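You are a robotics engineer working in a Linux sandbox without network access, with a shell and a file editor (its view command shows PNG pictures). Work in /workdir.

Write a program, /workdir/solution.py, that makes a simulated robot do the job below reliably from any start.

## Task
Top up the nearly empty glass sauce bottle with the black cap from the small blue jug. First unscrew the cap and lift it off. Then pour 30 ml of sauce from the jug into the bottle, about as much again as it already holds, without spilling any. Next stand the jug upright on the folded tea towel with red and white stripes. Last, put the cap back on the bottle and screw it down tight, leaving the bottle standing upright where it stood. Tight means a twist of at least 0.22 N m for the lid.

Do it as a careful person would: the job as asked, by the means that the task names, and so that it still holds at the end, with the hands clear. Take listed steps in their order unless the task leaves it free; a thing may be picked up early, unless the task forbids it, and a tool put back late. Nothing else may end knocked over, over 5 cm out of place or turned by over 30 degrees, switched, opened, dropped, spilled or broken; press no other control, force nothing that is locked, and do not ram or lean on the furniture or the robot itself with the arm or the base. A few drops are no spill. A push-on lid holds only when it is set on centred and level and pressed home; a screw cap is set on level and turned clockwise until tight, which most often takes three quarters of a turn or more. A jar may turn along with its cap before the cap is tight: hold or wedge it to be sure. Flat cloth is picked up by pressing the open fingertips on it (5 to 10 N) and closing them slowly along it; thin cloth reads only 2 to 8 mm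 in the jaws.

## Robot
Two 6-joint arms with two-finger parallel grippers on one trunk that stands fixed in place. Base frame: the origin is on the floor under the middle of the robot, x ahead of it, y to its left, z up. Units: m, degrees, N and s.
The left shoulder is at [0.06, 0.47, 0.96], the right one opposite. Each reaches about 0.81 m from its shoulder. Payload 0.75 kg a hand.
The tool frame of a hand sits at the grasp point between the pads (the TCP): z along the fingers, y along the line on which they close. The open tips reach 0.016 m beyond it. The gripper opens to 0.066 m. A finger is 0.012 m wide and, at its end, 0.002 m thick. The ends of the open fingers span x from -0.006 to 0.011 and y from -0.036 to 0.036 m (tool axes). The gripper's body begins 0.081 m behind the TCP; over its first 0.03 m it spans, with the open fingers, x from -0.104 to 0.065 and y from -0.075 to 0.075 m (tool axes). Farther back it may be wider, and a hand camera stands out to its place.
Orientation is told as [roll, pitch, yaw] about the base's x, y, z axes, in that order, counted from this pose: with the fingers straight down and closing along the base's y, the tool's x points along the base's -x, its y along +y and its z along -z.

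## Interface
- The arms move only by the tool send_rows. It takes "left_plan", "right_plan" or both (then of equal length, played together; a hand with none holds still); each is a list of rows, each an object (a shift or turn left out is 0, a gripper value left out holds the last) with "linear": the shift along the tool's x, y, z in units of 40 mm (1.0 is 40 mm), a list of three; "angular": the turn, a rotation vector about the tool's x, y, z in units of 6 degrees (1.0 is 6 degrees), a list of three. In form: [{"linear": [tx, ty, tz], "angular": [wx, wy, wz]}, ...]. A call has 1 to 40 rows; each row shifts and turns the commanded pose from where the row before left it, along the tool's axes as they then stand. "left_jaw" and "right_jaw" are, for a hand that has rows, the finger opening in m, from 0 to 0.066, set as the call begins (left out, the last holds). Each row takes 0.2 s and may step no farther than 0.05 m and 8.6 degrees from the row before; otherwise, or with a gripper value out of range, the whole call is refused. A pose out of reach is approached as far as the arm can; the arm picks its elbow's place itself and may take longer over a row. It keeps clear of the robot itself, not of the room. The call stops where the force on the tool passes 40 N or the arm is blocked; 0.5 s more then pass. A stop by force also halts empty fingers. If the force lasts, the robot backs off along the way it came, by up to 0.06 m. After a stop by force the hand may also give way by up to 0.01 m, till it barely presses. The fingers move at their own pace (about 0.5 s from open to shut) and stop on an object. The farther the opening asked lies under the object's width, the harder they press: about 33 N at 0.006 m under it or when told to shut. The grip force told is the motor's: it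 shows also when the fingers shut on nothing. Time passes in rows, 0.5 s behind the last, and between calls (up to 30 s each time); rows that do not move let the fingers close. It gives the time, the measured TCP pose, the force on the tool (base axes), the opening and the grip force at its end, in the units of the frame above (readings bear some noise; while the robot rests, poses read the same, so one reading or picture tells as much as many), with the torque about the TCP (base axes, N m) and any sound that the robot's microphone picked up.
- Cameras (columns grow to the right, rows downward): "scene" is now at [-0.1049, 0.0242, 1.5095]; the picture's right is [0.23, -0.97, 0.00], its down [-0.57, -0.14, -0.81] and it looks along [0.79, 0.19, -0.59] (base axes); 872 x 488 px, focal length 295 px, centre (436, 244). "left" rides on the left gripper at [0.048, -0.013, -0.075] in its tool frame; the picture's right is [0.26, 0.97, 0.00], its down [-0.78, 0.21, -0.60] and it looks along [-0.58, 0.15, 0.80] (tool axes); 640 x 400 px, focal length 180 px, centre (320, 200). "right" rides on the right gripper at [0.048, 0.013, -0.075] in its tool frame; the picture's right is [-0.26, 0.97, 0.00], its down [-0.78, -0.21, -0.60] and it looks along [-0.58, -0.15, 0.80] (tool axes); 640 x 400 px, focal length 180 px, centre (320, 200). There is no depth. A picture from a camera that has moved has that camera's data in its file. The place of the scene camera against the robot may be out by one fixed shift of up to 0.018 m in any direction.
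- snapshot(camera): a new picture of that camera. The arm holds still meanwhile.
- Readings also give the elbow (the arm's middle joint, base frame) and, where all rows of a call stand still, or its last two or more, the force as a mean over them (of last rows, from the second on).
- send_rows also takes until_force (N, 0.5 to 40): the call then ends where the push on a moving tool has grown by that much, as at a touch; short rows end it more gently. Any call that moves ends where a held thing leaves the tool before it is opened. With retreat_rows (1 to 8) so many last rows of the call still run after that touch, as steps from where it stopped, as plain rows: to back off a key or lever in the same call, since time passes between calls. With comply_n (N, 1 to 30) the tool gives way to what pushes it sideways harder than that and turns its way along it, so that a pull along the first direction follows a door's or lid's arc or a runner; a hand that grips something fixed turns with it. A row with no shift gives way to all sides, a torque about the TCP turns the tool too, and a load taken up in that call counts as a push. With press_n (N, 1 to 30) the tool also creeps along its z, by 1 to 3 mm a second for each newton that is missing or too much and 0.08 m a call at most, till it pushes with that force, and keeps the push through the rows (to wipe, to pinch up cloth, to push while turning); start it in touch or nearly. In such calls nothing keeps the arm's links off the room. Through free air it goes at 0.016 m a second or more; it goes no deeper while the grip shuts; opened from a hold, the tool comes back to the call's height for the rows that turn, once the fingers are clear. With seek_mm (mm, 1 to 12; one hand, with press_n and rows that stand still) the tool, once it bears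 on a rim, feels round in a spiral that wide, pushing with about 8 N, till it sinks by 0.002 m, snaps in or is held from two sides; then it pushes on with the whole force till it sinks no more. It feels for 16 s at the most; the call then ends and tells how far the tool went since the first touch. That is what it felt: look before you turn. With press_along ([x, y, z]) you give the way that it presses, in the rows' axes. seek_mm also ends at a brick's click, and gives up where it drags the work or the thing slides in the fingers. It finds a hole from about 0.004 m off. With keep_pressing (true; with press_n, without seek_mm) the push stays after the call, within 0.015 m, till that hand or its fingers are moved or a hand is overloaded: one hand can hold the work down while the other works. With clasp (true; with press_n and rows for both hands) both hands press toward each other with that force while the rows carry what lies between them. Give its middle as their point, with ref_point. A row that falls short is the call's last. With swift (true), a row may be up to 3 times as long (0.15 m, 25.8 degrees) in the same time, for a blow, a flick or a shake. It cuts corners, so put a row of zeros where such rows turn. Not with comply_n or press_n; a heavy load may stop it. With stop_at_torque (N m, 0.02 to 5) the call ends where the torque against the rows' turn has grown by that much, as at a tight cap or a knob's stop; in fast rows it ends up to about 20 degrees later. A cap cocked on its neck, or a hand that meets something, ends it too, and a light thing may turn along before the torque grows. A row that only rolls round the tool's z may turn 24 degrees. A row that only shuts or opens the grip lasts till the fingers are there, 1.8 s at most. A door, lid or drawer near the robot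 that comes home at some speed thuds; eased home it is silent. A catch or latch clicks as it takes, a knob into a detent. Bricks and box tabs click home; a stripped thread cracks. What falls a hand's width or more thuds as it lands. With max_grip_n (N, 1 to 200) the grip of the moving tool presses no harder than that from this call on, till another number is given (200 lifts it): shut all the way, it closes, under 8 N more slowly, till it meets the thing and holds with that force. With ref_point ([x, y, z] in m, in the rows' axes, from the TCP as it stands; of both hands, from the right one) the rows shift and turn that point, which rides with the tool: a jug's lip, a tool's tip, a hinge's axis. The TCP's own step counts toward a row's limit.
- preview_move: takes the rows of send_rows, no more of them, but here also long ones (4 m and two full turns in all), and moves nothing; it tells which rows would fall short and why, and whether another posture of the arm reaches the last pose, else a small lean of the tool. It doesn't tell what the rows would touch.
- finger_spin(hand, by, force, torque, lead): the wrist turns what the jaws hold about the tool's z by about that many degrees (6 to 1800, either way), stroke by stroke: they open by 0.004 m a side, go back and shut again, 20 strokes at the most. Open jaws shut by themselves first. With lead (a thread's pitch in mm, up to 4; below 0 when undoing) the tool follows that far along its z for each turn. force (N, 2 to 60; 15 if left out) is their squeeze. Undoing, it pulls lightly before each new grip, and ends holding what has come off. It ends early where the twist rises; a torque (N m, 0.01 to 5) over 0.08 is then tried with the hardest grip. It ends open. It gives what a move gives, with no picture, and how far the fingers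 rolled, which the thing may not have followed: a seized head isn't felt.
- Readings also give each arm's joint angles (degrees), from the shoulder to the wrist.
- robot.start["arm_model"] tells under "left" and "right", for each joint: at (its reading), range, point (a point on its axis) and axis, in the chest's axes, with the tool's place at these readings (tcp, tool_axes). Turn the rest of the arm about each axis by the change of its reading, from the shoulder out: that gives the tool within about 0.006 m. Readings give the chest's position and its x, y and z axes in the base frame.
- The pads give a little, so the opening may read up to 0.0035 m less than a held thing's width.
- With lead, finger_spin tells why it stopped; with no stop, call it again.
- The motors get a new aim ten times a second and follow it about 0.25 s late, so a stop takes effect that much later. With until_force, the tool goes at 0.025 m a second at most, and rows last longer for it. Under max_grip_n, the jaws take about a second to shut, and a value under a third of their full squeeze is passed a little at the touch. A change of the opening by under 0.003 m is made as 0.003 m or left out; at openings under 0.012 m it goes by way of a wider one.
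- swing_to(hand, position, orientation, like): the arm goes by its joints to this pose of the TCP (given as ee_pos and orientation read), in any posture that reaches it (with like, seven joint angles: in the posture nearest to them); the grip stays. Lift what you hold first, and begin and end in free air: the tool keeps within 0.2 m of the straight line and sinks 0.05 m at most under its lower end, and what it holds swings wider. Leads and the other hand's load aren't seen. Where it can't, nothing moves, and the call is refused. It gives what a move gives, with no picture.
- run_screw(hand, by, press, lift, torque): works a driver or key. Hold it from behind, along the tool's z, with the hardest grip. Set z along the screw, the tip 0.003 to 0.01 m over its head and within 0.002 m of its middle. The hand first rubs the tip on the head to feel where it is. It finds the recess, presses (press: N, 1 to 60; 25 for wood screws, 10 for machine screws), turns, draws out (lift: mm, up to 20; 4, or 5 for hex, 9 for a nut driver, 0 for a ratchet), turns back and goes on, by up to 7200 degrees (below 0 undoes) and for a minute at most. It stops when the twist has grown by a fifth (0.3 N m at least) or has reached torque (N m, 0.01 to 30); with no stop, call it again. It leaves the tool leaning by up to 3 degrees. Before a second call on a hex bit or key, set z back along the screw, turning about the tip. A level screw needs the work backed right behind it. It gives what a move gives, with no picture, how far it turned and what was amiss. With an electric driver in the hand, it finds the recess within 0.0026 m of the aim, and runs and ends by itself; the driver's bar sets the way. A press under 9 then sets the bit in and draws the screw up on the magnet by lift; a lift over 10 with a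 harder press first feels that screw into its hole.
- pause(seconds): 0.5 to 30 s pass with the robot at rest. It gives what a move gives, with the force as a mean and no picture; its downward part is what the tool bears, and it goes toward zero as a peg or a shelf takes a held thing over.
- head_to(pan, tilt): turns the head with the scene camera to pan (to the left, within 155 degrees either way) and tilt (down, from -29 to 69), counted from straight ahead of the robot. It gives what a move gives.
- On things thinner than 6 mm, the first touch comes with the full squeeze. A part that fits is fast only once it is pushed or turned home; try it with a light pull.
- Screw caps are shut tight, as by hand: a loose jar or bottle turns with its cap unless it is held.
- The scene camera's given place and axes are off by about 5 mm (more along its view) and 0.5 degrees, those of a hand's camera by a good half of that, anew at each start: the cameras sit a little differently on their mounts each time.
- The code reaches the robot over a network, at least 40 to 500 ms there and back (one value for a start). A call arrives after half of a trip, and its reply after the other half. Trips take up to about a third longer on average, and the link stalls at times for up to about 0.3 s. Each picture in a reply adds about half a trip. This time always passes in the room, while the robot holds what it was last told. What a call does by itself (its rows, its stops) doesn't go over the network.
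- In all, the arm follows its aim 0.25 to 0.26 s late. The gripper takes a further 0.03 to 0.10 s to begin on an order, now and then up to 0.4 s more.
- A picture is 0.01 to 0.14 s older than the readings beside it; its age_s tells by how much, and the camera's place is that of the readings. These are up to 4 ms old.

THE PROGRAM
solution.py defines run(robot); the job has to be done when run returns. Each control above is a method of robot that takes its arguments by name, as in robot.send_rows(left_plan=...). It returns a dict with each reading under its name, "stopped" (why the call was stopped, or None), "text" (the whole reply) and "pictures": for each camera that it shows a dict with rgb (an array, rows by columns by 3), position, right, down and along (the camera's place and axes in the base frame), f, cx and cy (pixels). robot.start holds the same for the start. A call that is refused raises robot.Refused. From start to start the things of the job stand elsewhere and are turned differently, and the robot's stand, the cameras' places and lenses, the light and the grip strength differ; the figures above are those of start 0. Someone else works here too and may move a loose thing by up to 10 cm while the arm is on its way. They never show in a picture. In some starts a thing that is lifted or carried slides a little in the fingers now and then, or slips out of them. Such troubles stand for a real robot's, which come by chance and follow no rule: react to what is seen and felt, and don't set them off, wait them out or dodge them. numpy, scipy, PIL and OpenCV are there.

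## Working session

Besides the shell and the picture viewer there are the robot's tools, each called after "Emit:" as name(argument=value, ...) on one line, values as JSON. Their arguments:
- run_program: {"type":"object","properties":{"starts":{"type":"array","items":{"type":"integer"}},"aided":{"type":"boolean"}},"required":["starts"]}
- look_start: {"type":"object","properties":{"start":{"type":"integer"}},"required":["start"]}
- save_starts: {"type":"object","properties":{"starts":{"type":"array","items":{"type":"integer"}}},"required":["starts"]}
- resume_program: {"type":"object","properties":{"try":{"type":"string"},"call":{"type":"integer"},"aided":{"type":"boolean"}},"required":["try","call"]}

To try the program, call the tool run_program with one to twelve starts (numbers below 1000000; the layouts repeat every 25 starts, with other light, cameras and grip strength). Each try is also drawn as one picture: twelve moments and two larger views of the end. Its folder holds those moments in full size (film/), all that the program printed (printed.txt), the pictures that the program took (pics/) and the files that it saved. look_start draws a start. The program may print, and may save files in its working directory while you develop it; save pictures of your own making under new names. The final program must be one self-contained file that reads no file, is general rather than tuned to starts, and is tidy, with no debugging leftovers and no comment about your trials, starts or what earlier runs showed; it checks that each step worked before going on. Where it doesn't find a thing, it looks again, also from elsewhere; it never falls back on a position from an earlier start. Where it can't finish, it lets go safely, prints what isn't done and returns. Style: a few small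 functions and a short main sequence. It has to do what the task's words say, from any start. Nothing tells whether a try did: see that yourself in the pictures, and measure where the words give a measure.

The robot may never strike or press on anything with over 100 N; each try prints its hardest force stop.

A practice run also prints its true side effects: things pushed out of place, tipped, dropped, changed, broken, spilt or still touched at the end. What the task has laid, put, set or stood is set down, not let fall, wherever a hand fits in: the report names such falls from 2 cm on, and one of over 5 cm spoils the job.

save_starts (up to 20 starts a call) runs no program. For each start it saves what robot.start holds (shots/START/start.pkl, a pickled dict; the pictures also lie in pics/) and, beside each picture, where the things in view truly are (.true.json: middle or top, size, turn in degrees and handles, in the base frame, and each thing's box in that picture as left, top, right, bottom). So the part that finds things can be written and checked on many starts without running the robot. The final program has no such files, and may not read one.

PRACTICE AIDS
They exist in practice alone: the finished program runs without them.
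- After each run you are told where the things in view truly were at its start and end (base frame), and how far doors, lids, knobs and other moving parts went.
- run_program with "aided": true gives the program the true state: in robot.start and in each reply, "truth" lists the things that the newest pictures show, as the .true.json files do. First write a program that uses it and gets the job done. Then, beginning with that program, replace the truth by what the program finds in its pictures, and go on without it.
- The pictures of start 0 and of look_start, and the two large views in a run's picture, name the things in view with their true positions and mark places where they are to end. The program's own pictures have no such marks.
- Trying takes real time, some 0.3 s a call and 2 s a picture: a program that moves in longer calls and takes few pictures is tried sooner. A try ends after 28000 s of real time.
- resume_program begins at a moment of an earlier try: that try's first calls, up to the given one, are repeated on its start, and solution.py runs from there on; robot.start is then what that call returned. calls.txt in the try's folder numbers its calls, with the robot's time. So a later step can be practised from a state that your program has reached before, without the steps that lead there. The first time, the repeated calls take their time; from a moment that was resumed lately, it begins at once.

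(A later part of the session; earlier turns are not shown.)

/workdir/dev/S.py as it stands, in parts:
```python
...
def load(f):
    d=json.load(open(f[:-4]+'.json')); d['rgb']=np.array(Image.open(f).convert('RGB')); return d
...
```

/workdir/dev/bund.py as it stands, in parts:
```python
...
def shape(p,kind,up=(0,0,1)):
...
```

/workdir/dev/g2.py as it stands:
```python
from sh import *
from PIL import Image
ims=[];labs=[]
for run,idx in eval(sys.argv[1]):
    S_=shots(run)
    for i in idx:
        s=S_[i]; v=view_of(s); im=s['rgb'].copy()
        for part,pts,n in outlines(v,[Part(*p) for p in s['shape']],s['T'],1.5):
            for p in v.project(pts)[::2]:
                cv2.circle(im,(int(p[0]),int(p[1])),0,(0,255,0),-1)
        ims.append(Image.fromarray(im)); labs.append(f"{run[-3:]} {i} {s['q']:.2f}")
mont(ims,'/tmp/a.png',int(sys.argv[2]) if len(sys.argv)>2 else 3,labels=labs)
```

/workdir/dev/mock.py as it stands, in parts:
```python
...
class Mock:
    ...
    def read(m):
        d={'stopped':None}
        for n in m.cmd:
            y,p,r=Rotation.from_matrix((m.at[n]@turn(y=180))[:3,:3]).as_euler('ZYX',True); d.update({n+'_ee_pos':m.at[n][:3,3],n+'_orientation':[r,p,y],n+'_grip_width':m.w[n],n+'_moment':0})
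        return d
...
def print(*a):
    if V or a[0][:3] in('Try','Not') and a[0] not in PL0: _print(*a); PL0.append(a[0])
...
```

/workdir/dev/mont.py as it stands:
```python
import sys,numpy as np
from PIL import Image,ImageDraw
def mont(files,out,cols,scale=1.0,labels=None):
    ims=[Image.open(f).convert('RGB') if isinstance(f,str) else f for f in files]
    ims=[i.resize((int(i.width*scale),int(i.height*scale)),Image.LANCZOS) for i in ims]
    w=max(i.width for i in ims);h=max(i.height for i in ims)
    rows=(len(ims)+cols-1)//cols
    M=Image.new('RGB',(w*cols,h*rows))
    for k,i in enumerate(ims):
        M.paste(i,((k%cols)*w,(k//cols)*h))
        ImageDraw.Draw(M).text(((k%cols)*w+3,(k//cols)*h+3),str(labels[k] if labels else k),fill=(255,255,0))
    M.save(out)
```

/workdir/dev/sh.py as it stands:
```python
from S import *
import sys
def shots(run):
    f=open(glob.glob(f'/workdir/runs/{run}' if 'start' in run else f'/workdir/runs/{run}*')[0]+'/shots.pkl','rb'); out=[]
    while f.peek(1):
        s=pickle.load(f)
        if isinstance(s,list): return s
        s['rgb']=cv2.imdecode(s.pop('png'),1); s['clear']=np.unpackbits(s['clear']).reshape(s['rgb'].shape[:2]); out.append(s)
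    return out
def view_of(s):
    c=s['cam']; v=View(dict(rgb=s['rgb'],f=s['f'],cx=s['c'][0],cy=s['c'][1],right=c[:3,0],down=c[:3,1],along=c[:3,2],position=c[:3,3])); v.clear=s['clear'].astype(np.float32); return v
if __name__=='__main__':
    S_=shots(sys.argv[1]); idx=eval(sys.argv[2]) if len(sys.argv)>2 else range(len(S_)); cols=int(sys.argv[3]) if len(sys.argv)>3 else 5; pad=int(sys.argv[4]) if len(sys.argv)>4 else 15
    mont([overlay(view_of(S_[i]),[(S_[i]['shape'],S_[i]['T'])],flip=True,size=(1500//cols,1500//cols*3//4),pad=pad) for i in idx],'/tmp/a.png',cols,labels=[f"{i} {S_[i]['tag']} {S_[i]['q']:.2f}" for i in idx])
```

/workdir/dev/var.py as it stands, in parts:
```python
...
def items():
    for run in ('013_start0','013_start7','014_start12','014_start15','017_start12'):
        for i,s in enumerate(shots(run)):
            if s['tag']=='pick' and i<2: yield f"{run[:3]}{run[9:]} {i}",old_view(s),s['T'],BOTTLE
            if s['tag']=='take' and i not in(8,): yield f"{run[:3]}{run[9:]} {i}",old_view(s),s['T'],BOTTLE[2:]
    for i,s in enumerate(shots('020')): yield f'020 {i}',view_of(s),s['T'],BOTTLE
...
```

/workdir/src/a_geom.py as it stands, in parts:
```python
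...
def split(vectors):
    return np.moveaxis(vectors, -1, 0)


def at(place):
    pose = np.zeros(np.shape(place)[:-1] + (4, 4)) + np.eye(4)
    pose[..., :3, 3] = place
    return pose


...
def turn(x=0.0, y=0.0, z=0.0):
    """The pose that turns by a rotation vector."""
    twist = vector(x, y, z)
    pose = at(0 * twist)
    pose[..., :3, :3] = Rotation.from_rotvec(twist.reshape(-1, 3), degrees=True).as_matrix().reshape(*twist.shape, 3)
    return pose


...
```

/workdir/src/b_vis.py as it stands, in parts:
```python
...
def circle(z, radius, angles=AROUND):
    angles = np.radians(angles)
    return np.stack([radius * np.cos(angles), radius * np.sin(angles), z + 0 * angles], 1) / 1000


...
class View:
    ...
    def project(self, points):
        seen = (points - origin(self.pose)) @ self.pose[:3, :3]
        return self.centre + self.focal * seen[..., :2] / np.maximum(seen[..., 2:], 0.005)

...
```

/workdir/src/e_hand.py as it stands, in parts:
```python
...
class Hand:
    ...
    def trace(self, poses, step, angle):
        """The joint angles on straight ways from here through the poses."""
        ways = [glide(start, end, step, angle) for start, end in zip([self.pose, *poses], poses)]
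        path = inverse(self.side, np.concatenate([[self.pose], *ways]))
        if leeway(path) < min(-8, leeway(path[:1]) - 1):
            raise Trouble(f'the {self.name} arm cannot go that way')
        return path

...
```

```bash
cd /workdir; export OMP_NUM_THREADS=1; cat dev/t2.py; sed -n 150,166p src/e_hand.py; cat src/../dev/log*.py 2>/dev/null | head -120; ls dev | tr '\n' ' '; cat mk.sh
```

```text
import pickle,sys,numpy as np
T=pickle.load(open(f'/workdir/runs/{sys.argv[1]}/trace.pkl','rb')); h=sys.argv[4]
for t in T[int(sys.argv[2])-1:int(sys.argv[3])]:
    if 'clock' in t:
        l=[x for x in t.get('truth') or [] if x['name']==(sys.argv[5:] or ['cream jug'])[0] and x['centre'][0]<.78]; q=t[h+'_joint angles']
        print(t['n'],t['who'][-28:],(t.get('stopped') or '')[8:18],(np.array(t[h+'_ee_pos'])*1000).round().astype(int),np.delete(q,2),t.get(h+'_ft_force'),t.get(h+'_grip_width'),l and (np.array(l[0]['centre'])*1000).round().astype(int))
        count = int(abs(angle) / step) + 1
        self.aim = self.aim @ turn(z=angle)
        return bool(self.send([{'angular': [0, 0, angle / count / 6]}] * count, **options))

    def grip(self, opening):
        self.send([{}] * 4, opening)
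        return self.opening

    def let_go(self, back=0.07):
        self.grip(self.gape)
        self.held, self.cover = None, []
        self.move(self.pose @ shift(z=-back), 0.012, 0.015)

    def look(self):
        view = View(self.robot.snapshot(camera=self.name)['pictures'][self.name])
        view.pose = self.pose @ self.eye
        view.hide(finger_shape(self.opening) + self.cover, self.pose)


# ---- development logging
import pickle, time, traceback, sys, base64, copy
np.set_printoptions(suppress=True, linewidth=200, precision=4)
SHOTS, LAST, STATES, SPENT, TIMES = [], {}, {}, {}, []
import builtins; LOGF=open('log.txt','w')
def print(*a,**k):
    builtins.print(*a,file=LOGF,flush=True)
    if str(a[0])[:4] in('Tryi','Not ','Done','call','RESU'): builtins.print(*a)
def thing(name):
    l=[x for x in LAST.get('truth') or [] if x['name']==name and x['centre'][0]<.78]
    return l[0] if l else None
def true(*names):
    return ' '.join(f"{n[:5]}{np.round(np.array(t['centre'])*1000).astype(int)}y{t.get('yaw')}t{t.get('tilt')}" for n in names or ('hot sauce bottle','cream jug','lid') for t in [thing(n)] if t)
def caller(k=2):
    f=sys._getframe(k); names=[]
    while f and f.f_code.co_name not in ('run','_run'): names.append(f.f_code.co_name); f=f.f_back
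    return '/'.join(n for n in names[::-1] if n not in('find','<lambda>','<genexpr>','<listcomp>','attempt','wrapped','take','pick'))
SF=open('shots.pkl','wb'); TRACE=[]
def keep(tag,view,shape,T,q,guess=None,a=()):
    SHOTS.append(0); pickle.dump(dict(tag=tag.split('/')[0],n=LAST['n'],png=cv2.imencode('.png',view.rgb.astype(np.uint8))[1],cam=view.pose,f=view.focal,c=view.centre,clear=np.packbits(view.clear.astype(np.uint8)),T=T,guess=guess,args=a,q=q,shape=[tuple(p) for p in shape],truth=LAST.get('truth'),readings={k:v for k,v in LAST.items() if k[:5] in('left_','right')}),SF); SF.flush()
def nums(k,*names):
    f=sys._getframe(k+1); return {a:round(float(b),1) for a,b in f.f_locals.items() if a in names}
_locate=locate
def locate(view,shape,guess,*a,**k):
    T,q=_locate(view,shape,guess,*a,**k); tag=caller()
    print(f"[{LAST.get('n')}] #{len(SHOTS)} {tag} q{q:.2f}",((middle_of(shape,T)-middle_of(shape,guess))*1000).round().astype(int),spin(T@inv(guess)).round().astype(int),true() if VERBOSE else '',flush=True)
    keep(tag,view,shape,T,q,guess,a)
    return T,q
_search=search
def search(view,shape,near=None):
    T,q=_search(view,shape,near); tag=caller()
    print(f"[{LAST.get('n')}] #{len(SHOTS)} {tag} scene q{q:.2f}",(T[:2,3]*1000).round(),round(bearing(T[:3,0])),'' if near is None else ((T[:3,3]-near)*1000).round()); keep(tag,view,shape,T,q)
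    return T,q
_choose=choose
def choose(what,table,*choices):
    r=_choose(what,table,*choices); print('plan',what,[x[:2,3] if isinstance(x,np.ndarray) else int(x) for x in r],round(table.max(),2)); return r
_withdraw=withdraw
def withdraw(job):
    a=nums(1,'touch','rim','sunk','resisted'); _withdraw(job); print(f"[{LAST['n']}] withdraw",a,'capped',job.capped,'turned',round(job.turned),true())
_relax=Hand.relax
def relax(self):
    print(f"[{LAST['n']}]",caller(),nums(1,'touch','rim','sunk'),(np.array(sys._getframe(1).f_locals.get('lags',[]))*1000).round().astype(int),LAST[self.name+'_ft_force']); _relax(self)
Hand.relax=relax
_twist=twist
def twist(job,to,**k):
    r=_twist(job,to,**k); print(f"[{LAST['n']}] twist",r[0],round(r[1]),LAST['left_moment']); return r
_gauge=gauge
def gauge(view,first,label,start,noise):
    r=_gauge(view,first,label,start,noise); me=sys._getframe(1).f_locals['self']; j=thing('cream jug')
    print(f"[{LAST['n']}] #{len(SHOTS)} gauge {LAST['clock']:.1f}s tilt {me.tilt:.1f} lean {lean(me.jug):.1f} true {j and j.get('tilt')} ml {PER_MM*(r-FIRST_LEVEL):.1f} noise {noise:.2f} lip",(apply(turn(z=-me.heading)@me.jug,LIP)*1000).round(1)); keep('gauge',view,BOTTLE[1:],turn(z=label),r,me.jug); return r
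_check_cap=check_cap
def check_cap(left):
    b=left.held; _check_cap(left); print(f"[{LAST['n']}] check_cap",(origin(b)*1000).round(1),(origin(left.held)*1000).round(1))
_align=Pour.align
def align(self,*a):
    b=self.jug; _align(self,*a); print(f"[{LAST['n']}] aligned lip",*[(apply(turn(z=-self.heading)@j,LIP)*1000).round(1) for j in(b,self.jug)],spin(turn(z=-self.heading)@self.jug).round(),true('hot sauce bottle','cream jug'))
Pour.align=align
_look=Pour.look
def look(self,lookout=None):
    v=_look(self,lookout)
    if lookout is not None: keep('stereo',v,JUG,self.jug,0,inv(upright(self.bottle))@self.bottle)
    return v
Pour.look=look
_best=best
def best(fits):
    fits=list(fits); r=_best(fits)
    if sys._getframe(1).f_code.co_name=='align': print('  stereo',np.round([q for _,q in fits],2),(np.array([apply(T,LIP)-apply(r[0],LIP) for T,_ in fits])*1000).round().astype(int)[:,:2].tolist())
    return r
class Spy:
    def __init__(s,r): s.r=r; s.start=r.start; s.Refused=r.Refused; LAST.update(r.start); LAST['n']=0
    def __getattr__(s,name):
        def call(**k):
            t=time.time(); x=getattr(s.r,name)(**k); SPENT[name]=round(SPENT.get(name,0)+time.time()-t,1); TIMES.append((LAST['n']+1,caller(),round(time.time()-t,1),round(x.get('clock',0)-LAST['clock'],1))); LAST['n']+=1; LAST.update({a:b for a,b in x.items() if a!='pictures'})
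            extra=[l[:160] for l in x['text'].split('\n') if any(w in l.lower() for w in('sound','stopped','hear','short'))]
            TRACE.append(dict(n=LAST['n'],name=name,who=caller(),args={a:b for a,b in k.items() if 'plan' not in a},**{a:b for a,b in x.items() if a not in('pictures','text')}))
            if extra: print(f"[{LAST['n']}]",caller(),extra)
            return x
        return call
_grip=Hand.grip
def grip(self,opening):
    w=_grip(self,opening); print(f"[{LAST['n']}]",caller(),self.name,'grip',w,true()); return w
Hand.grip=grip
VERBOSE=False; RESUME=None; UNTIL=None
def save(job,name):
    d={k:v for k,v in vars(job).items() if k not in('robot','left','right')}
    for h in (job.left,job.right): d[h.name]={k:v for k,v in vars(h).items() if k not in('robot','readings')}
    STATES[name]=(LAST['n'],copy.deepcopy(d),dict(job.left.readings,pictures=None,text=None)); print('== ',name,'at call',LAST['n'],flush=True)
def wrapped(step):
    def wrapped(job):
        if UNTIL==step.__name__: save(job,UNTIL); raise SystemExit
        save(job,step.__name__); return step(job)
    wrapped.__name__=step.__name__; wrapped.__doc__=step.__doc__
    return wrapped
_run=run
def run(robot):
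    global STEPS
    t0=time.time(); spy=Spy(robot)
    STEPS=[wrapped(s) for s in STEPS]
    try:
        if RESUME:
            name,(n,d,readings)=pickle.loads(base64.b64decode(RESUME)); LAST['n']=n; readings.update(robot.start)
            job=SimpleNamespace(**d,robot=spy)
            for side in ('left','right'):
                h=Hand.__new__(Hand); vars(h).update(d[side],robot=spy,readings=readings); setattr(job,side,h)
            if 'experiment' in globals(): experiment(job)
            else:
                for step in STEPS[[s.__name__ for s in STEPS].index(name):]: step(job)
        else: _run(spy)
    except SystemExit: pass
    except Exception: traceback.print_exc(file=LOGF); builtins.print(traceback.format_exc()[-300:])
    finally:
        open('times.txt','w').write('\n'.join(' '.join(map(str,t)) for t in TIMES)); pickle.dump(TRACE,open('trace.pkl','wb')); pickle.dump(STATES,open('states.pkl','wb')); print('calls',LAST['n'],'clock',LAST['clock'],'real',round(time.time()-t0),SPENT,'cpu',round(time.process_time()),'MB',__import__('resource').getrusage(0).ru_maxrss//1000,time.strftime('%T',time.gmtime(t0)))
def _wrap(name):
    f=getattr(Mock,name)
    def g(m,**k):
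        r=f(m,**k) or {}; r.update(text='',clock=m.clock,left_ft_force=[0,0,0],right_ft_force=[0,0,0]); return r
    setattr(Mock,name,g)
for _n in('send_rows','snapshot','pause','head_to'): _wrap(_n)
S.py arm0.py bund.py cache.py cfg.py cons.py crop.py dbg.py e1.py e2.py e3.py e4.py e5.py e6.py e7.py e8.py f1.py f2.py f3.py f4.py f5.py f6.py f7.py feas.py fing.py fing2.py fitfr.py fitjug.py g1.py g2.py g3.py g4.py ga.py gb.py gd.py ge.py gf.py gg.py gh.py gi.py gj.py gk.py gmap.py jugplans.pkl k1.py k10.py k11.py k12.py k13.py k14.py k2.py k3.py k4.py k5.py k6.py k7.py k8.py k9.py layouts.py lib0.py log.py logtest.py loop.py many.py many2.py mix.py mock.py mont.py obs.py old.py p1.py plot.py pmap.py pz.py q1.py rect.py refit.py replay.py res.py s1.py s2.py s3.py s4.py s5.py s6.py s7.py sh.py sub.py t1.py t2.py t3.py t4.py t5.py t6.py t7.py tmap.py tplan.py tplan2.py tplan3.py tr.py tscene.py var.py vis0.py vr.py vz.py w1.py w2.py x1.py x2.py x3.py x4.py x5.py x6.py x7.py x8.py x9.py y1.py y2.py y3.py y4.py y5.py z1.py zoom.py #!/bin/bash
cd /workdir; cat src/a_geom.py > solution.py; for f in b_vis c_fit d_scene e_hand f_plan g_job; do printf '\n\n' >> solution.py; python3 -c "print(open('src/$f.py').read().strip())" >> solution.py; done
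for f in "$@"; do cat dev/$f.py >> solution.py; done; python3 -m py_compile solution.py
```

```bash
cd /workdir/dev; export OMP_NUM_THREADS=1; rm -f /tmp/a.png; python3 g2.py "(('035_start116',[83,87,91]),('035_start121',[87,91,95]),('035_start103',[73]),('035_start109',[72]),('035_start107',[73]))" ; grep -h "seat_cap q" ../runs/035_start103/log.txt ../runs/035_start109/log.txt
```

```text
[218] #77 screw_on/seat_cap q0.34 [-7  9  0] [-2 -1 -1] 
[220] #78 screw_on/seat_cap q0.38 [0 1 0] [0 0 0] 
[222] #79 screw_on/seat_cap q0.39 [0 0 0] [0 0 0] 
[217] #69 screw_on/seat_cap q0.34 [-4 -6 15] [-2  0 -2] 
[219] #70 screw_on/seat_cap q0.36 [1 1 1] [0 0 0] 
[221] #71 screw_on/seat_cap q0.34 [0 1 0] [0 0 0] 
```

View /tmp/a.png

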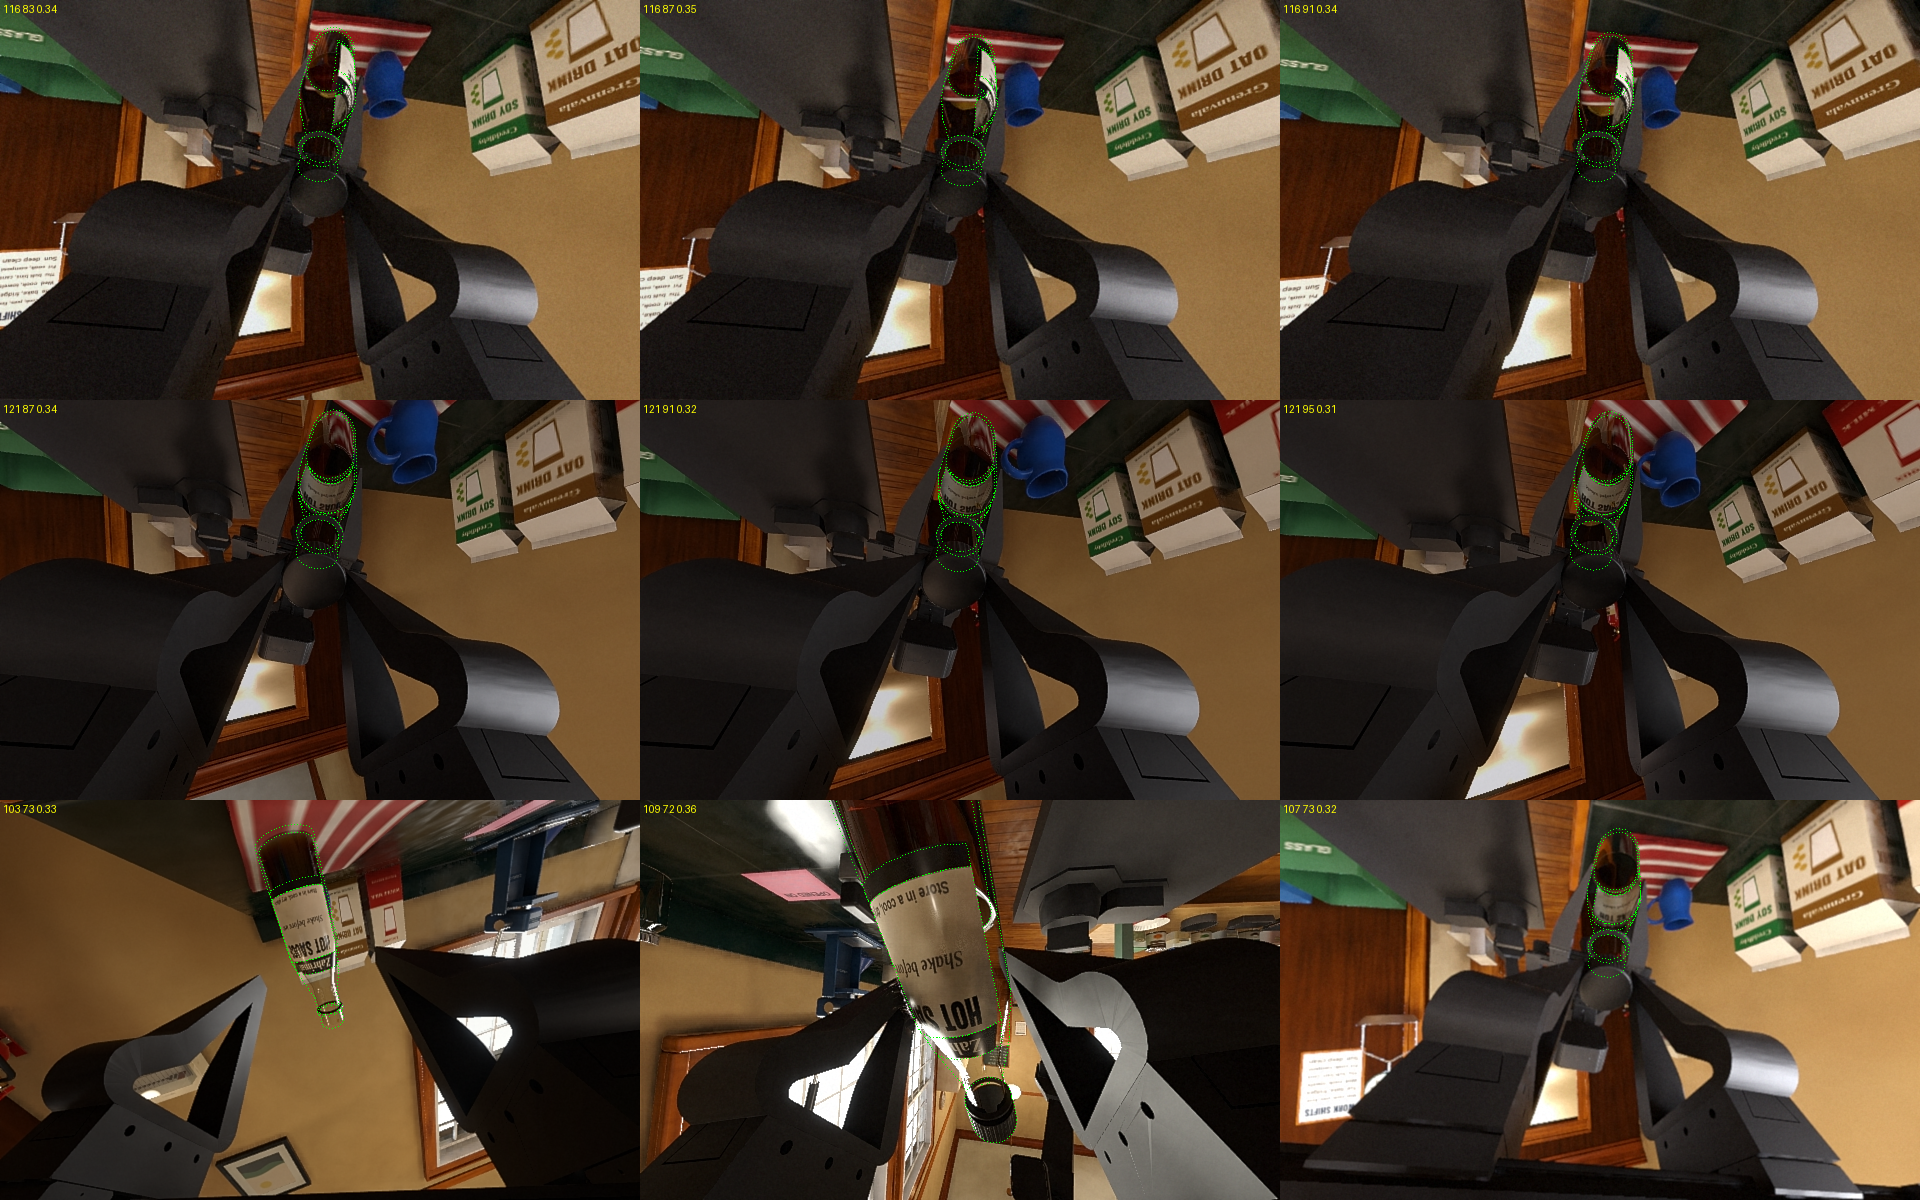

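```bash
cd /workdir; export OMP_NUM_THREADS=1; cat > dev/g5.py <<'E'
from S import *
import sys
def P(t,h):
    r,p,y=t[h+'_orientation']; return at(t[h+'_ee_pos'])@turn(z=y)@turn(y=p)@turn(x=r)@turn(y=180)
for run in sys.argv[1:]:
    T=pickle.load(open(f'/workdir/runs/{run}/trace.pkl','rb'))
    print(run)
    prev=None
    for i,t in enumerate(T):
        if 'seat_cap' in t['who'] and 'clock' in t and t['name']=='send_rows' and any(w in t['who'] for w in('feel','twist')) or ('seat_cap' in t['who'] and i+1<len(T) and 'feel' in T[i+1]['who']):
            g=lambda n:[x for x in t.get('truth') or [] if x['name']==n and x['centre'][0]<.78]
            b,l=g('hot sauce bottle'),g('lid')
            if not(b and l): print(t['n'],'none'); continue
            b,l=b[0],l[0]
            if prev is None: print(b,l); prev=1
            d=(np.array(l['centre'])-b['centre'])*1000
            # bottle frame: lean toward 120 deg by true tilt
            R=(turn(z=120)@turn(y=b['tilt']))[:3,:3]
            print(t['n'],t['who'][-26:],(R.T@d).round(1),'dist',norm(d).round(1),'tilts',b['tilt'],l['tilt'],'F',t['left_ft_force'],t['right_ft_force'],t['left_grip_width'],t['right_grip_width'])
E
cd dev; python3 g5.py 035_start116 035_start121 035_start107 035_start103 035_start109
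```

```text
035_start116
{'name': 'hot sauce bottle', 'centre': [0.276, 0.076, 1.132], 'size': [0.048, 0.048, 0.168], 'yaw': 100.0, 'tilt': 27, 'foot_top_z': [1.043, 1.22]} {'name': 'lid', 'centre': [0.254, 0.126, 1.221], 'size': [0.03, 0.03, 0.016], 'yaw': -151.0, 'tilt': 47, 'foot_top_z': [1.201, 1.24]}
253 /seat_cap/move/follow/send [  8.   -5.9 104. ] dist 104.4 tilts 27 47 F [-3.5, 3.9, -9.6] [-0.5, -1.2, -3.7] 0.028 0.0432
254 /seat_cap/feel/follow/send [ 7.9 -4.5 88.4] dist 88.9 tilts 26 48 F [-2.7, 2.9, 5.1] [-0.6, -1.9, -4.5] 0.028 0.0432
255 /seat_cap/feel/follow/send [ 1.1 -0.7 91.8] dist 91.8 tilts 26 28 F [3.0, -11.2, 18.0] [2.3, -0.2, -3.9] 0.028 0.043
269 /seat_cap/move/follow/send [  7.3  -1.7 104.9] dist 105.2 tilts 25 45 F [3.6, -3.1, 9.1] [-0.9, 0.3, -3.7] 0.028 0.043
270 /seat_cap/feel/follow/send [ 5.9 -1.7 88.8] dist 89.0 tilts 25 45 F [0.0, 3.6, 6.1] [-0.8, 0.3, -2.7] 0.028 0.043
271 /seat_cap/feel/follow/send [ 2.4  2.6 91.9] dist 92.0 tilts 24 25 F [3.2, -12.9, 20.2] [0.3, -0.7, -5.4] 0.028 0.043
282 /seat_cap/move/follow/send [  8.1  -2.4 104.5] dist 104.8 tilts 23 42 F [0.5, -2.9, -0.6] [-0.2, 0.5, -1.7] 0.028 0.043
283 /seat_cap/feel/follow/send [ 8.1 -3.9 90.4] dist 90.8 tilts 23 42 F [-0.8, 0.9, 7.1] [0.3, -0.6, -3.3] 0.028 0.043
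284 /seat_cap/feel/follow/send [ 1.5  1.8 90.8] dist 90.8 tilts 23 24 F [3.1, -12.4, 19.8] [0.1, -1.0, -5.0] 0.028 0.043
285 _cap/twist/twist/roll/send [-10.8  -8.2  92.1] dist 93.1 tilts 27 23 F [2.8, -2.8, 6.3] [-2.9, -1.6, -5.9] 0.028 0.043
035_start121
{'name': 'hot sauce bottle', 'centre': [0.276, 0.081, 1.129], 'size': [0.048, 0.048, 0.168], 'yaw': 13.0, 'tilt': 31, 'foot_top_z': [1.04, 1.217]} {'name': 'lid', 'centre': [0.247, 0.129, 1.216], 'size': [0.03, 0.03, 0.016], 'yaw': 125.0, 'tilt': 55, 'foot_top_z': [1.198, 1.235]}
273 /seat_cap/move/follow/send [  3.3   1.1 103.5] dist 103.5 tilts 31 55 F [2.2, -4.5, 7.2] [1.1, 0.9, -1.9] 0.0281 0.046
274 /seat_cap/feel/follow/send [ 3.   2.  86.8] dist 86.8 tilts 32 55 F [0.3, 1.9, 6.5] [0.2, 0.3, -4.4] 0.0281 0.046
275 /seat_cap/feel/follow/send [ 0.3  5.7 85.1] dist 85.3 tilts 28 36 F [3.8, -10.4, 14.3] [1.9, 0.2, -2.3] 0.0281 0.0458
276 _cap/twist/twist/roll/send [ 0.5  7.2 84.8] dist 85.1 tilts 26 32 F [-0.1, -4.0, 5.3] [2.0, 1.1, -2.0] 0.0281 0.0458
296 /seat_cap/move/follow/send [  4.5   7.8 101.2] dist 101.6 tilts 26 48 F [4.1, -4.6, 7.4] [0.4, 0.1, -2.9] 0.0281 0.0458
297 /seat_cap/feel/follow/send [ 2.5  6.  86.6] dist 86.8 tilts 27 49 F [1.5, -1.7, 8.8] [0.3, 0.7, -2.0] 0.0281 0.0458
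298 /seat_cap/feel/follow/send [-2.  11.5 83.4] dist 84.2 tilts 24 31 F [0.9, -7.5, 5.9] [-0.2, -0.9, -3.1] 0.0281 0.0458
299 _cap/twist/twist/roll/send [-2.  12.2 82.2] dist 83.2 tilts 22 26 F [4.2, -6.7, 9.8] [1.0, -2.4, -1.7] 0.0281 0.0458
317 /seat_cap/move/follow/send [  1.8   9.7 100. ] dist 100.4 tilts 22 43 F [4.0, -10.3, 11.9] [0.0, 0.0, -2.2] 0.0281 0.0458
318 /seat_cap/feel/follow/send [ 3.9  9.9 88.9] dist 89.5 tilts 22 43 F [5.6, -12.8, 13.9] [1.1, 0.2, -3.1] 0.0281 0.0458
319 /seat_cap/feel/follow/send [-2.9 14.5 82.4] dist 83.8 tilts 21 26 F [5.5, -18.5, 19.3] [0.0, -0.2, -3.2] 0.0281 0.0458
320 _cap/twist/twist/roll/send [-4.4 14.2 86.7] dist 88.0 tilts 20 23 F [3.6, -10.3, 14.1] [0.8, -0.9, -3.2] 0.0281 0.046
334 /seat_cap/move/follow/send [ 3.3 17.6 99.5] dist 101.1 tilts 19 39 F [2.5, -8.7, 12.1] [-1.6, 0.2, -3.0] 0.0281 0.046
335 /seat_cap/feel/follow/send [ 4.7 14.1 89.4] dist 90.6 tilts 19 40 F [2.9, -6.5, 7.8] [-0.4, -0.1, -3.3] 0.0281 0.046
336 /seat_cap/feel/follow/send [-6.1 18.  81.5] dist 83.7 tilts 19 23 F [5.9, -19.8, 22.2] [-1.0, -0.6, -4.1] 0.0281 0.0458
337 _cap/twist/twist/roll/send [-2.3 13.7 83.3] dist 84.4 tilts 20 22 F [0.0, -2.1, 2.7] [-1.8, -1.5, -1.6] 0.0281 0.0461
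035_start107
{'name': 'hot sauce bottle', 'centre': [0.277, 0.076, 1.129], 'size': [0.048, 0.048, 0.168], 'yaw': 32.0, 'tilt': 29, 'foot_top_z': [1.044, 1.215]} {'name': 'lid', 'centre': [0.255, 0.118, 1.213], 'size': [0.03, 0.03, 0.016], 'yaw': 135.0, 'tilt': 49, 'foot_top_z': [1.194, 1.233]}
236 /seat_cap/move/follow/send [ 0.7 -1.9 96.4] dist 96.5 tilts 29 49 F [0.9, 2.2, 0.7] [0.5, -0.3, -1.9] 0.0283 0.0455
237 /seat_cap/feel/follow/send [ 1.6 -0.6 97.1] dist 97.1 tilts 28 50 F [-0.5, 5.8, 12.4] [3.8, 1.0, -2.9] 0.0283 0.0453
238 /seat_cap/feel/follow/send [-0.5  2.7 92.8] dist 92.9 tilts 24 30 F [4.3, -11.1, 16.3] [1.5, -0.7, -5.2] 0.0283 0.0453
239 _cap/twist/twist/roll/send [ 1.5  1.8 87.2] dist 87.2 tilts 24 30 F [2.1, -4.8, 4.4] [-0.1, -0.8, -4.0] 0.0283 0.0453
255 /seat_cap/move/follow/send [ 2.9  3.8 95.4] dist 95.5 tilts 24 42 F [-0.6, 0.1, -1.0] [0.7, 0.1, -2.3] 0.0283 0.0453
256 /seat_cap/feel/follow/send [ 2.4  3.2 84.3] dist 84.4 tilts 24 43 F [3.1, -2.8, 15.1] [0.5, -0.5, -3.4] 0.0283 0.0453
257 /seat_cap/feel/follow/send [-0.8  7.7 82.2] dist 82.5 tilts 21 21 F [4.2, -15.0, 17.8] [0.0, -0.2, -5.3] 0.0283 0.0451
258 _cap/twist/twist/roll/send [-0.1  6.2 80.3] dist 80.6 tilts 23 23 F [-0.4, 5.5, -7.4] [0.0, -0.3, -3.2] 0.0285 0.0451
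035_start103
{'name': 'hot sauce bottle', 'centre': [0.271, 0.083, 1.117], 'size': [0.048, 0.048, 0.168], 'yaw': 5.0, 'tilt': 33, 'foot_top_z': [1.029, 1.205]} {'name': 'lid', 'centre': [0.243, 0.136, 1.201], 'size': [0.03, 0.03, 0.016], 'yaw': 40.0, 'tilt': 53, 'foot_top_z': [1.18, 1.222]}
226 /seat_cap/move/follow/send [  4.5  -2.3 103.1] dist 103.2 tilts 33 53 F [3.2, -4.9, 7.1] [-0.1, -0.9, -3.0] 0.0284 0.046
227 /seat_cap/feel/follow/send [ 3.8 -3.1 88.3] dist 88.5 tilts 33 53 F [-0.6, 1.1, 10.1] [-0.2, -0.8, -3.5] 0.0284 0.046
228 /seat_cap/feel/follow/send [ 0.5  1.9 82. ] dist 82.0 tilts 31 31 F [6.0, -11.4, 15.1] [0.2, -0.3, -3.8] 0.0284 0.0459
229 _cap/twist/twist/roll/send [-0.1  0.6 81.3] dist 81.3 tilts 32 32 F [1.9, -2.0, 0.0] [-0.3, -0.9, -1.3] 0.0284 0.0458
035_start109
{'name': 'hot sauce bottle', 'centre': [0.274, 0.078, 1.127], 'size': [0.048, 0.048, 0.168], 'yaw': 28.0, 'tilt': 30, 'foot_top_z': [1.042, 1.212]} {'name': 'lid', 'centre': [0.253, 0.127, 1.21], 'size': [0.03, 0.03, 0.016], 'yaw': 78.0, 'tilt': 50, 'foot_top_z': [1.19, 1.229]}
224 /seat_cap/move/follow/send [ 4.3 -6.3 98.3] dist 98.6 tilts 30 50 F [4.3, -4.7, 6.5] [-0.9, -0.5, -2.9] 0.0281 0.0455
225 /seat_cap/feel/follow/send [ 3.2 -4.5 86.2] dist 86.3 tilts 30 51 F [1.2, -0.9, 9.9] [-0.3, -1.5, -4.7] 0.0281 0.0455
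226 /seat_cap/feel/follow/send [-0.2  0.8 82.6] dist 82.6 tilts 28 28 F [3.4, -13.3, 16.5] [4.0, 5.7, 0.8] 0.0281 0.0455
227 _cap/twist/twist/roll/send [ 0.1  0.3 81.2] dist 81.2 tilts 29 29 F [1.6, -4.1, 2.7] [3.8, 3.4, -0.1] 0.0281 0.0454
```

```bash
cd /workdir; for s in 103 109 124; do python3 - <<E
import collections
d=collections.OrderedDict()
for l in open('runs/035_start$s/times.txt'):
    n,who,real,sim=l.split(); k=who.split('/')[0]
    if k=='screw_on': k='/'.join(who.split('/')[:2])
    e=d.setdefault(k,[0,0,0]); e[0]+=1; e[1]+=float(real); e[2]+=float(sim)
print($s,{k:(v[0],round(v[1]),round(v[2])) for k,v in d.items()})
E
tail -1 runs/035_start$s/log.txt; done; grep -h "^calls" runs/035_*/log.txt runs/034_*/log.txt | cut -c1-40; sed -n '/==  unscrew/,/==  stand/p' runs/035_start121/log.txt | cut -c1-200; grep -h check_cap runs/035_*/log.txt runs/034_*/log.txt
```

```text
103 {'lift_bottle': (28, 236, -187), 'move_jug': (36, 346, -661), 'unscrew': (23, 857, -1140), 'stand_bottle': (18, 462, -743), 'pour': (71, 1198, -10169), 'rest_jug': (17, 161, -1776), 'screw_on/fetch_by_body': (17, 246, -2477), 'screw_on/seat_cap': (24, 233, -2741), 'screw_on/grip_cap': (14, 117, -3764), 'screw_on/tighten': (2, 39, 10), 'screw_on/withdraw': (4, 32, 9), 'screw_on/swing': (1, 12, 5), 'return_bottle': (34, 261, -3436)}
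calls 289 clock 747.6 real 4401 {'snapshot': 357.5, 'send_rows': 3789.5, 'pause': 54.4} cpu 190 MB 240 09:55:14
109 {'lift_bottle': (24, 239, -181), 'move_jug': (33, 348, -623), 'unscrew': (25, 933, -1104), 'stand_bottle': (21, 554, -748), 'pour': (70, 1533, -9680), 'rest_jug': (21, 141, -1861), 'screw_on/fetch_by_body': (15, 236, -2595), 'screw_on/seat_cap': (23, 256, -2859), 'screw_on/grip_cap': (17, 144, -3922), 'screw_on/tighten': (2, 34, 11), 'screw_on/withdraw': (4, 31, 9), 'screw_on/swing': (1, 13, 5), 'return_bottle': (35, 241, -3637)}
calls 291 clock 794.5 real 4893 {'snapshot': 451.4, 'send_rows': 4190.9, 'pause': 61.0} cpu 177 MB 236 09:53:36
124 {'lift_bottle': (27, 290, -204), 'move_jug': (32, 362, -738), 'unscrew': (23, 933, -1247), 'stand_bottle': (20, 535, -821), 'pour': (75, 1447, -11914), 'rest_jug': (25, 190, -2055), 'screw_on/fetch_by_body': (15, 202, -2911), 'screw_on/seat_cap': (26, 270, -3236), 'screw_on/grip_cap': (15, 150, -4451), 'screw_on/tighten': (2, 30, 11), 'screw_on/withdraw': (4, 28, 10), 'screw_on/swing': (1, 15, 5), 'return_bottle': (30, 215, -4075)}
calls 295 clock 879.9 real 4898 {'snapshot': 536.5, 'send_rows': 4085.6, 'pause': 43.7} cpu 214 MB 238 09:53:32
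calls 289 clock 747.6 real 4401 {'snapsh
calls 374 clock 916.8 real 3518 {'snapsh
calls 318 clock 859.6 real 4918 {'snapsh
calls 291 clock 794.5 real 4893 {'snapsh
calls 302 clock 843.6 real 5173 {'snapsh
calls 295 clock 793.8 real 4634 {'snapsh
calls 341 clock 913.4 real 4979 {'snapsh
calls 325 clock 954.1 real 5677 {'snapsh
calls 363 clock 884.5 real 5560 {'snapsh
calls 468 clock 963.3 real 10393 {'snaps
calls 351 clock 928.9 real 5389 {'snapsh
calls 295 clock 879.9 real 4898 {'snapsh
calls 125 clock 386.5 real 3188 {'snapsh
calls 302 clock 844.2 real 5085 {'snapsh
calls 321 clock 834.5 real 4673 {'snapsh
calls 326 clock 813.8 real 4654 {'snapsh
calls 156 clock 408.3 real 3502 {'snapsh
calls 157 clock 495.6 real 4563 {'snapsh
calls 346 clock 927.8 real 5083 {'snapsh
calls 282 clock 802.3 real 4748 {'snapsh
calls 151 clock 408.7 real 4248 {'snapsh
calls 149 clock 424.9 real 4266 {'snapsh
calls 320 clock 975.0 real 5259 {'snapsh
calls 329 clock 893.6 real 5014 {'snapsh
==  unscrew at call 56
[63] #14 unscrew/grip_cap/offer/check q0.32 [0 0 0] [ 0 -1 -1] 
[64] #15 unscrew/grip_cap/approach q0.29 [-19  15 -10] [ 4  2 -4] 
[65] #16 unscrew/grip_cap/approach q0.28 [-2 -1  2] [ 0  1 -3] 
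[69] #17 unscrew/grip_cap q0.27 [ 2 -5  3] [1 0 1] 
[71] #18 unscrew/grip_cap q0.28 [1 2 3] [0 0 1] 
[76] unscrew/grip_cap left grip 0.0282 hot s[ 275   81 1124]y0.0t31 cream[355 -93 965]y122.0t0 lid[ 251  114 1192]y0.0t31
[77] #19 unscrew/grip_cap/check q0.29 [ 4 -4  5] [-4 -3  1] 
[80] withdraw {} capped False turned 0 hot s[ 274   78 1124]y5.0t31 cream[355 -93 965]y122.0t0 lid[ 236  134 1251]y-45.0t25
==  stand_bottle at call 83
[212] check_cap [ 1.6 -0.1 15. ] [ 2.4 -0.1 14.3]
[294] check_cap [ 3.3  0.4 16.1] [ 5.7  0.4 16. ]
[221] check_cap [ 1.4 -0.4 14. ] [ 1.3 -0.4 13.5]
[243] check_cap [ 1.3 -0.4 13.5] [-0.2 -0.4 16.3]
[211] check_cap [ 0.5 -0.1 16.7] [ 2.  -0.1 15.7]
[220] check_cap [ 2.  -0.3 14.6] [ 2.1 -0.3 13.9]
[215] check_cap [ 1.3  0.2 14.9] [ 0.9  0.2 17. ]
[241] check_cap [ 0.5  0.1 14.6] [ 0.8  0.1 13.8]
[258] check_cap [ 0.8  0.1 13.8] [ 1.2  0.1 12.4]
[274] check_cap [ 1.2  0.1 12.4] [ 0.9  0.1 13.5]
[241] check_cap [ 0.4  0.  15.4] [ 1.1  0.1 14.6]
[252] check_cap [ 2.2 -0.3 15.2] [ 4.8 -0.2 12.3]
[280] check_cap [ 4.8 -0.2 12.3] [ 4.6 -0.2 12.9]
[303] check_cap [ 4.6 -0.2 12.9] [ 4.1 -0.2 13.8]
[324] check_cap [ 4.1 -0.2 13.8] [ 4.5 -0.1 13.3]
[241] check_cap [ 3.4  0.4 15. ] [ 3.1  0.4 15.7]
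[219] check_cap [ 1.6  0.4 14.4] [ 1.5  0.4 14.2]
[221] check_cap [ 2.2 -0.1 15.5] [ 3.3 -0.1 17.3]
[220] check_cap [ 1.7  0.2 15. ] [ 4.1  0.1 14.2]
[243] check_cap [ 4.1  0.1 14.2] [ 5.1  0.1 17.1]
[247] check_cap [ 1.3 -0.2 15.4] [ 1.6 -0.2 17.2]
[266] check_cap [ 0.7 -0.8 14.6] [ 0.7 -0.8 14.6]
[268] check_cap [ 2.4 -0.2 13.8] [ 3.1 -0.2 15.6]
[251] check_cap [ 1.3  0.5 15. ] [ 0.6  0.5 19.2]
```

```bash
cd /workdir; sort -k3 -n -r runs/035_start109/times.txt | head -24 | cut -c1-90; echo; sort -k3 -n -r runs/035_start106/times.txt | head -12 | cut -c1-90; cat > dev/g6.py <<'E'
from sh import *
for d in sorted(glob.glob('/workdir/runs/03[45]_start*')):
    run=d.split('/')[-1]; S_=shots(run); row=[]
    for i,s in enumerate(S_):
        if s['tag']=='stereo':
            v=view_of(s); px=v.project(np.vstack([circle(z,r) for z,r in((30,24),(84,24),(168,12))]))
            row.append(f"{px[:,1].min():.0f}/{px[:,0].min():.0f}-{px[:,0].max():.0f}")
    L=open(d+'/log.txt').read().split('\n')
    pl=[l[10:] for l in L if l.startswith('plan pour')][-1:]
    sh=[' '.join(l.split('look q')[1].split(']')[0].split())+']' for l in L if 'look/look q' in l]
    print(run[2:],round(S_[-1]['f']) if S_[-1]['rgb'].shape[0]<450 else [round(s['f']) for s in S_ if s['tag']=='stereo'][:1],pl,*row[:4],*sh[:5])
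E
cd dev; OMP_NUM_THREADS=1 python3 g6.py
```

```text
85 stand_bottle/set_down/haul/move/follow/send 131.7 12.9
58 unscrew/grip_cap/swing/follow/send 130.3 13.1
105 pour/fetch_jug/grasp/travel/swing/follow/send 109.4 15.8
77 unscrew/roll/send 95.6 9.3
80 unscrew/swing/follow/send 87.7 8.0
102 stand_bottle/set_down/lower/land/travel/swing/follow/send 81.5 7.2
104 pour/fetch_jug/seek/pictures/scene 69.3 -295.4
166 pour/fill/dose/tip/follow/send 66.4 2.7
108 pour/fetch_jug/grasp/move/follow/send 66.0 6.0
66 unscrew/grip_cap/move/follow/send 65.2 12.0
82 unscrew/haul/move/follow/send 64.3 6.0
167 pour/fill/dose 61.0 2.7
56 move_jug/set_down/lower/land/travel/swing/follow/send 56.8 5.1
60 unscrew/grip_cap/offer/move/follow/send 52.4 6.0
86 stand_bottle/set_down/lower/climb/follow/send 52.2 4.6
101 stand_bottle/set_down/lower/land/travel/swing/follow/send 51.4 4.4
156 pour/fill/dose/tip/follow/send 49.4 1.9
169 pour/leave/move/follow/send 48.3 3.9
164 pour/fill/dose/tip/follow/send 46.4 1.7
208 screw_on/fetch_by_body/park/hoist/climb/follow/send 46.1 8.4
111 pour/fetch_jug/grasp/move/follow/send 44.5 4.1
113 pour/fetch_jug/grasp/move/follow/send 43.1 4.1
176 rest_jug/haul/move/follow/send 42.7 14.9
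158 pour/fill/dose/tip/follow/send 40.8 1.7

172 pour/fetch_jug/grasp/travel/swing/follow/send 104.9 10.2
170 pour/fetch_jug/lift_off/set_down/lower/land/travel/swing/follow/send 79.6 7.5
175 pour/fetch_jug/grasp/move/follow/send 72.6 6.5
291 screw_on/fetch_by_body/park/hoist/climb/follow/send 37.8 7.1
255 rest_jug/haul/move/follow/send 35.7 15.9
248 pour/leave/move/follow/send 35.5 4.5
295 screw_on/seat_cap/offer/move/follow/send 35.0 6.4
179 pour/fetch_jug/grasp/move/follow/send 34.4 3.2
245 pour/fill/dose/tip/follow/send 32.3 2.4
177 pour/fetch_jug/grasp/move/follow/send 32.3 3.1
60 unscrew/grip_cap/swing/follow/send 30.8 13.6
189 pour/travel/swing/follow/send 30.1 12.0
4_start0 180 ['[105, 105, 1, 38] 0.37']
4_start1 [180] ['[105, 90, 1, 38] 0.51'] 14/273-442 44/295-398 45/294-395 9/273-443 0.39 [7 5 1] 0.36 [-9 -5 0] 0.36 [ 0 0 -1] 0.41 [9 5 1]
4_start11 [180] ['[105, 90, 0, 5] 0.35'] 67/315-499 86/359-475 85/358-475 69/311-493 0.41 [-4 6 -8] 0.37 [ 3 -7 6] 0.36 [0 0 0] 0.41 [-3 5 -6]
4_start13 [180] ['[105, 105, 1, 38] 0.39'] 4/268-438 46/294-394 46/294-395 6/267-435 0.39 [12 6 0] 0.36 [-12 -5 2] 0.35 [0 1 0] 0.40 [12 5 -2]
4_start15 180 ['[90, 105, 0, 38] 0.33']
4_start16 180 []
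4_start2 [180] ['[105, 90, 1, 38] 0.64'] 45/280-429 20/291-407 20/290-406 43/278-428 0.28 [-9 -3 -4] 0.23 [9 2 1] 0.26 [9 4 4] 0.26 [0 1 1] 0.27 [-9 -4 -4]
4_start20 180 ['[105, 105, 1, 38] 0.42'] 21/277-439 38/292-397 39/291-396 18/278-441 0.34 [4 0 2] 0.29 [-5 0 -1] 0.29 [0 0 0] 0.34 [5 0 1]
4_start21 180 ['[120, 105, 0, 5] 0.39']
4_start34 180 ['[90, 60, 0, 25] 0.36']
4_start39 180 ['[105, 90, 1, 38] 0.49'] 23/281-446 39/292-397 40/292-397 22/281-447 0.36 [5 0 2] 0.28 [-4 -1 0] 0.28 [0 0 0] 0.36 [ 4 0 -1]
4_start4 [180] ['[105, 75, 1, 38] 0.44'] 8/276-446 43/294-398 44/294-399 9/274-443 0.39 [10 2 1] 0.33 [-9 -3 1] 0.32 [0 0 0] 0.40 [ 9 3 -1]
5_start103 [180] ['[90, 60, 0, 25] 0.36'] 22/242-410 24/295-404 24/296-405 23/235-405 0.32 [2 0 0] 0.30 [-2 -1 0] 0.30 [ 0 -1 0] 0.32 [3 1 0]
5_start106 [180] ['[105, 60, 0, 5] 0.41'] 18/272-454 22/404-558 21/376-517 19/270-450 0.13 [ 1 -3 4] 0.45 [ 5 -16 22] 0.13 [ 0 5 -3] 0.37 [ -5 17 -21] 0.38 [-1 0 -1]
5_start107 [180] ['[105, 90, 1, 38] 0.53'] 5/271-446 47/297-398 47/297-398 7/269-439 0.37 [11 9 3] 0.33 [-11 -7 2] 0.33 [ 0 0 -1] 0.38 [10 8 -1]
5_start109 [180] ['[90, 60, 0, 5] 0.42'] 21/311-518 11/361-498 10/361-500 22/312-517 0.41 [ 7 10 -6] 0.37 [-7 -8 7] 0.37 [0 0 1] 0.41 [ 7 9 -8]
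5_start112 [180] ['[105, 105, 1, 38] 0.27'] 31/277-439 23/292-398 23/291-397 34/276-434 0.40 [-6 -1 1] 0.30 [6 1 1] 0.30 [0 0 0] 0.39 [-5 -2 -1]
5_start115 [180] ['[105, 90, 1, 38] 0.6'] 13/274-444 42/297-403 42/296-400 14/277-450 0.37 [7 4 0] 0.32 [-7 -4 1] 0.31 [0 0 0] 0.38 [6 5 0]
5_start116 180 ['[105, 105, 1, 38] 0.42'] 16/266-433 39/297-398 40/296-396 17/266-431 0.45 [5 8 1] 0.31 [-5 -6 1] 0.31 [0 0 0] 0.43 [ 5 7 -1]
5_start119 [180] ['[75, 90, 0, 5] 0.3'] 87/298-465 78/368-486 78/370-487 87/301-468 0.35 [ 6 -1 4] 0.23 [-6 1 -3] 0.23 [-6 0 -4] 0.24 [ 0 0 -1] 0.24 [ 0 -1 -2]
5_start121 180 ['[90, 105, 0, 38] 0.18'] 100/205-348 73/254-347 87/247-342 99/214-352 0.34 [15 -2 12] 0.35 [-15 4 -5] 0.33 [ 1 -2 0] 0.35 [14 0 5]
5_start122 180 ['[105, 60, 0, 5] 0.42'] -43/330-586 50/348-472 23/370-512 -40/330-583 0.11 [ 3 -3 5] 0.36 [-19 9 -20] 0.13 [-7 0 -1] 0.35 [ 18 -11 20] 0.38 [-1 0 1]
5_start123 [180] ['[105, 90, 1, 38] 0.56'] 4/284-453 49/289-391 3/282-453 49/291-394 0.30 [15 -3 3] 0.31 [-14 1 0] 0.32 [15 -3 4] 0.32 [-14 0 1] 0.31 [0 0 0]
5_start124 [180] ['[105, 90, 1, 25] 0.46'] 24/231-398 35/241-349 34/240-348 22/229-395 0.40 [1 1 0] 0.31 [-1 -1 2] 0.32 [0 1 1] 0.41 [ 1 1 -3]
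```

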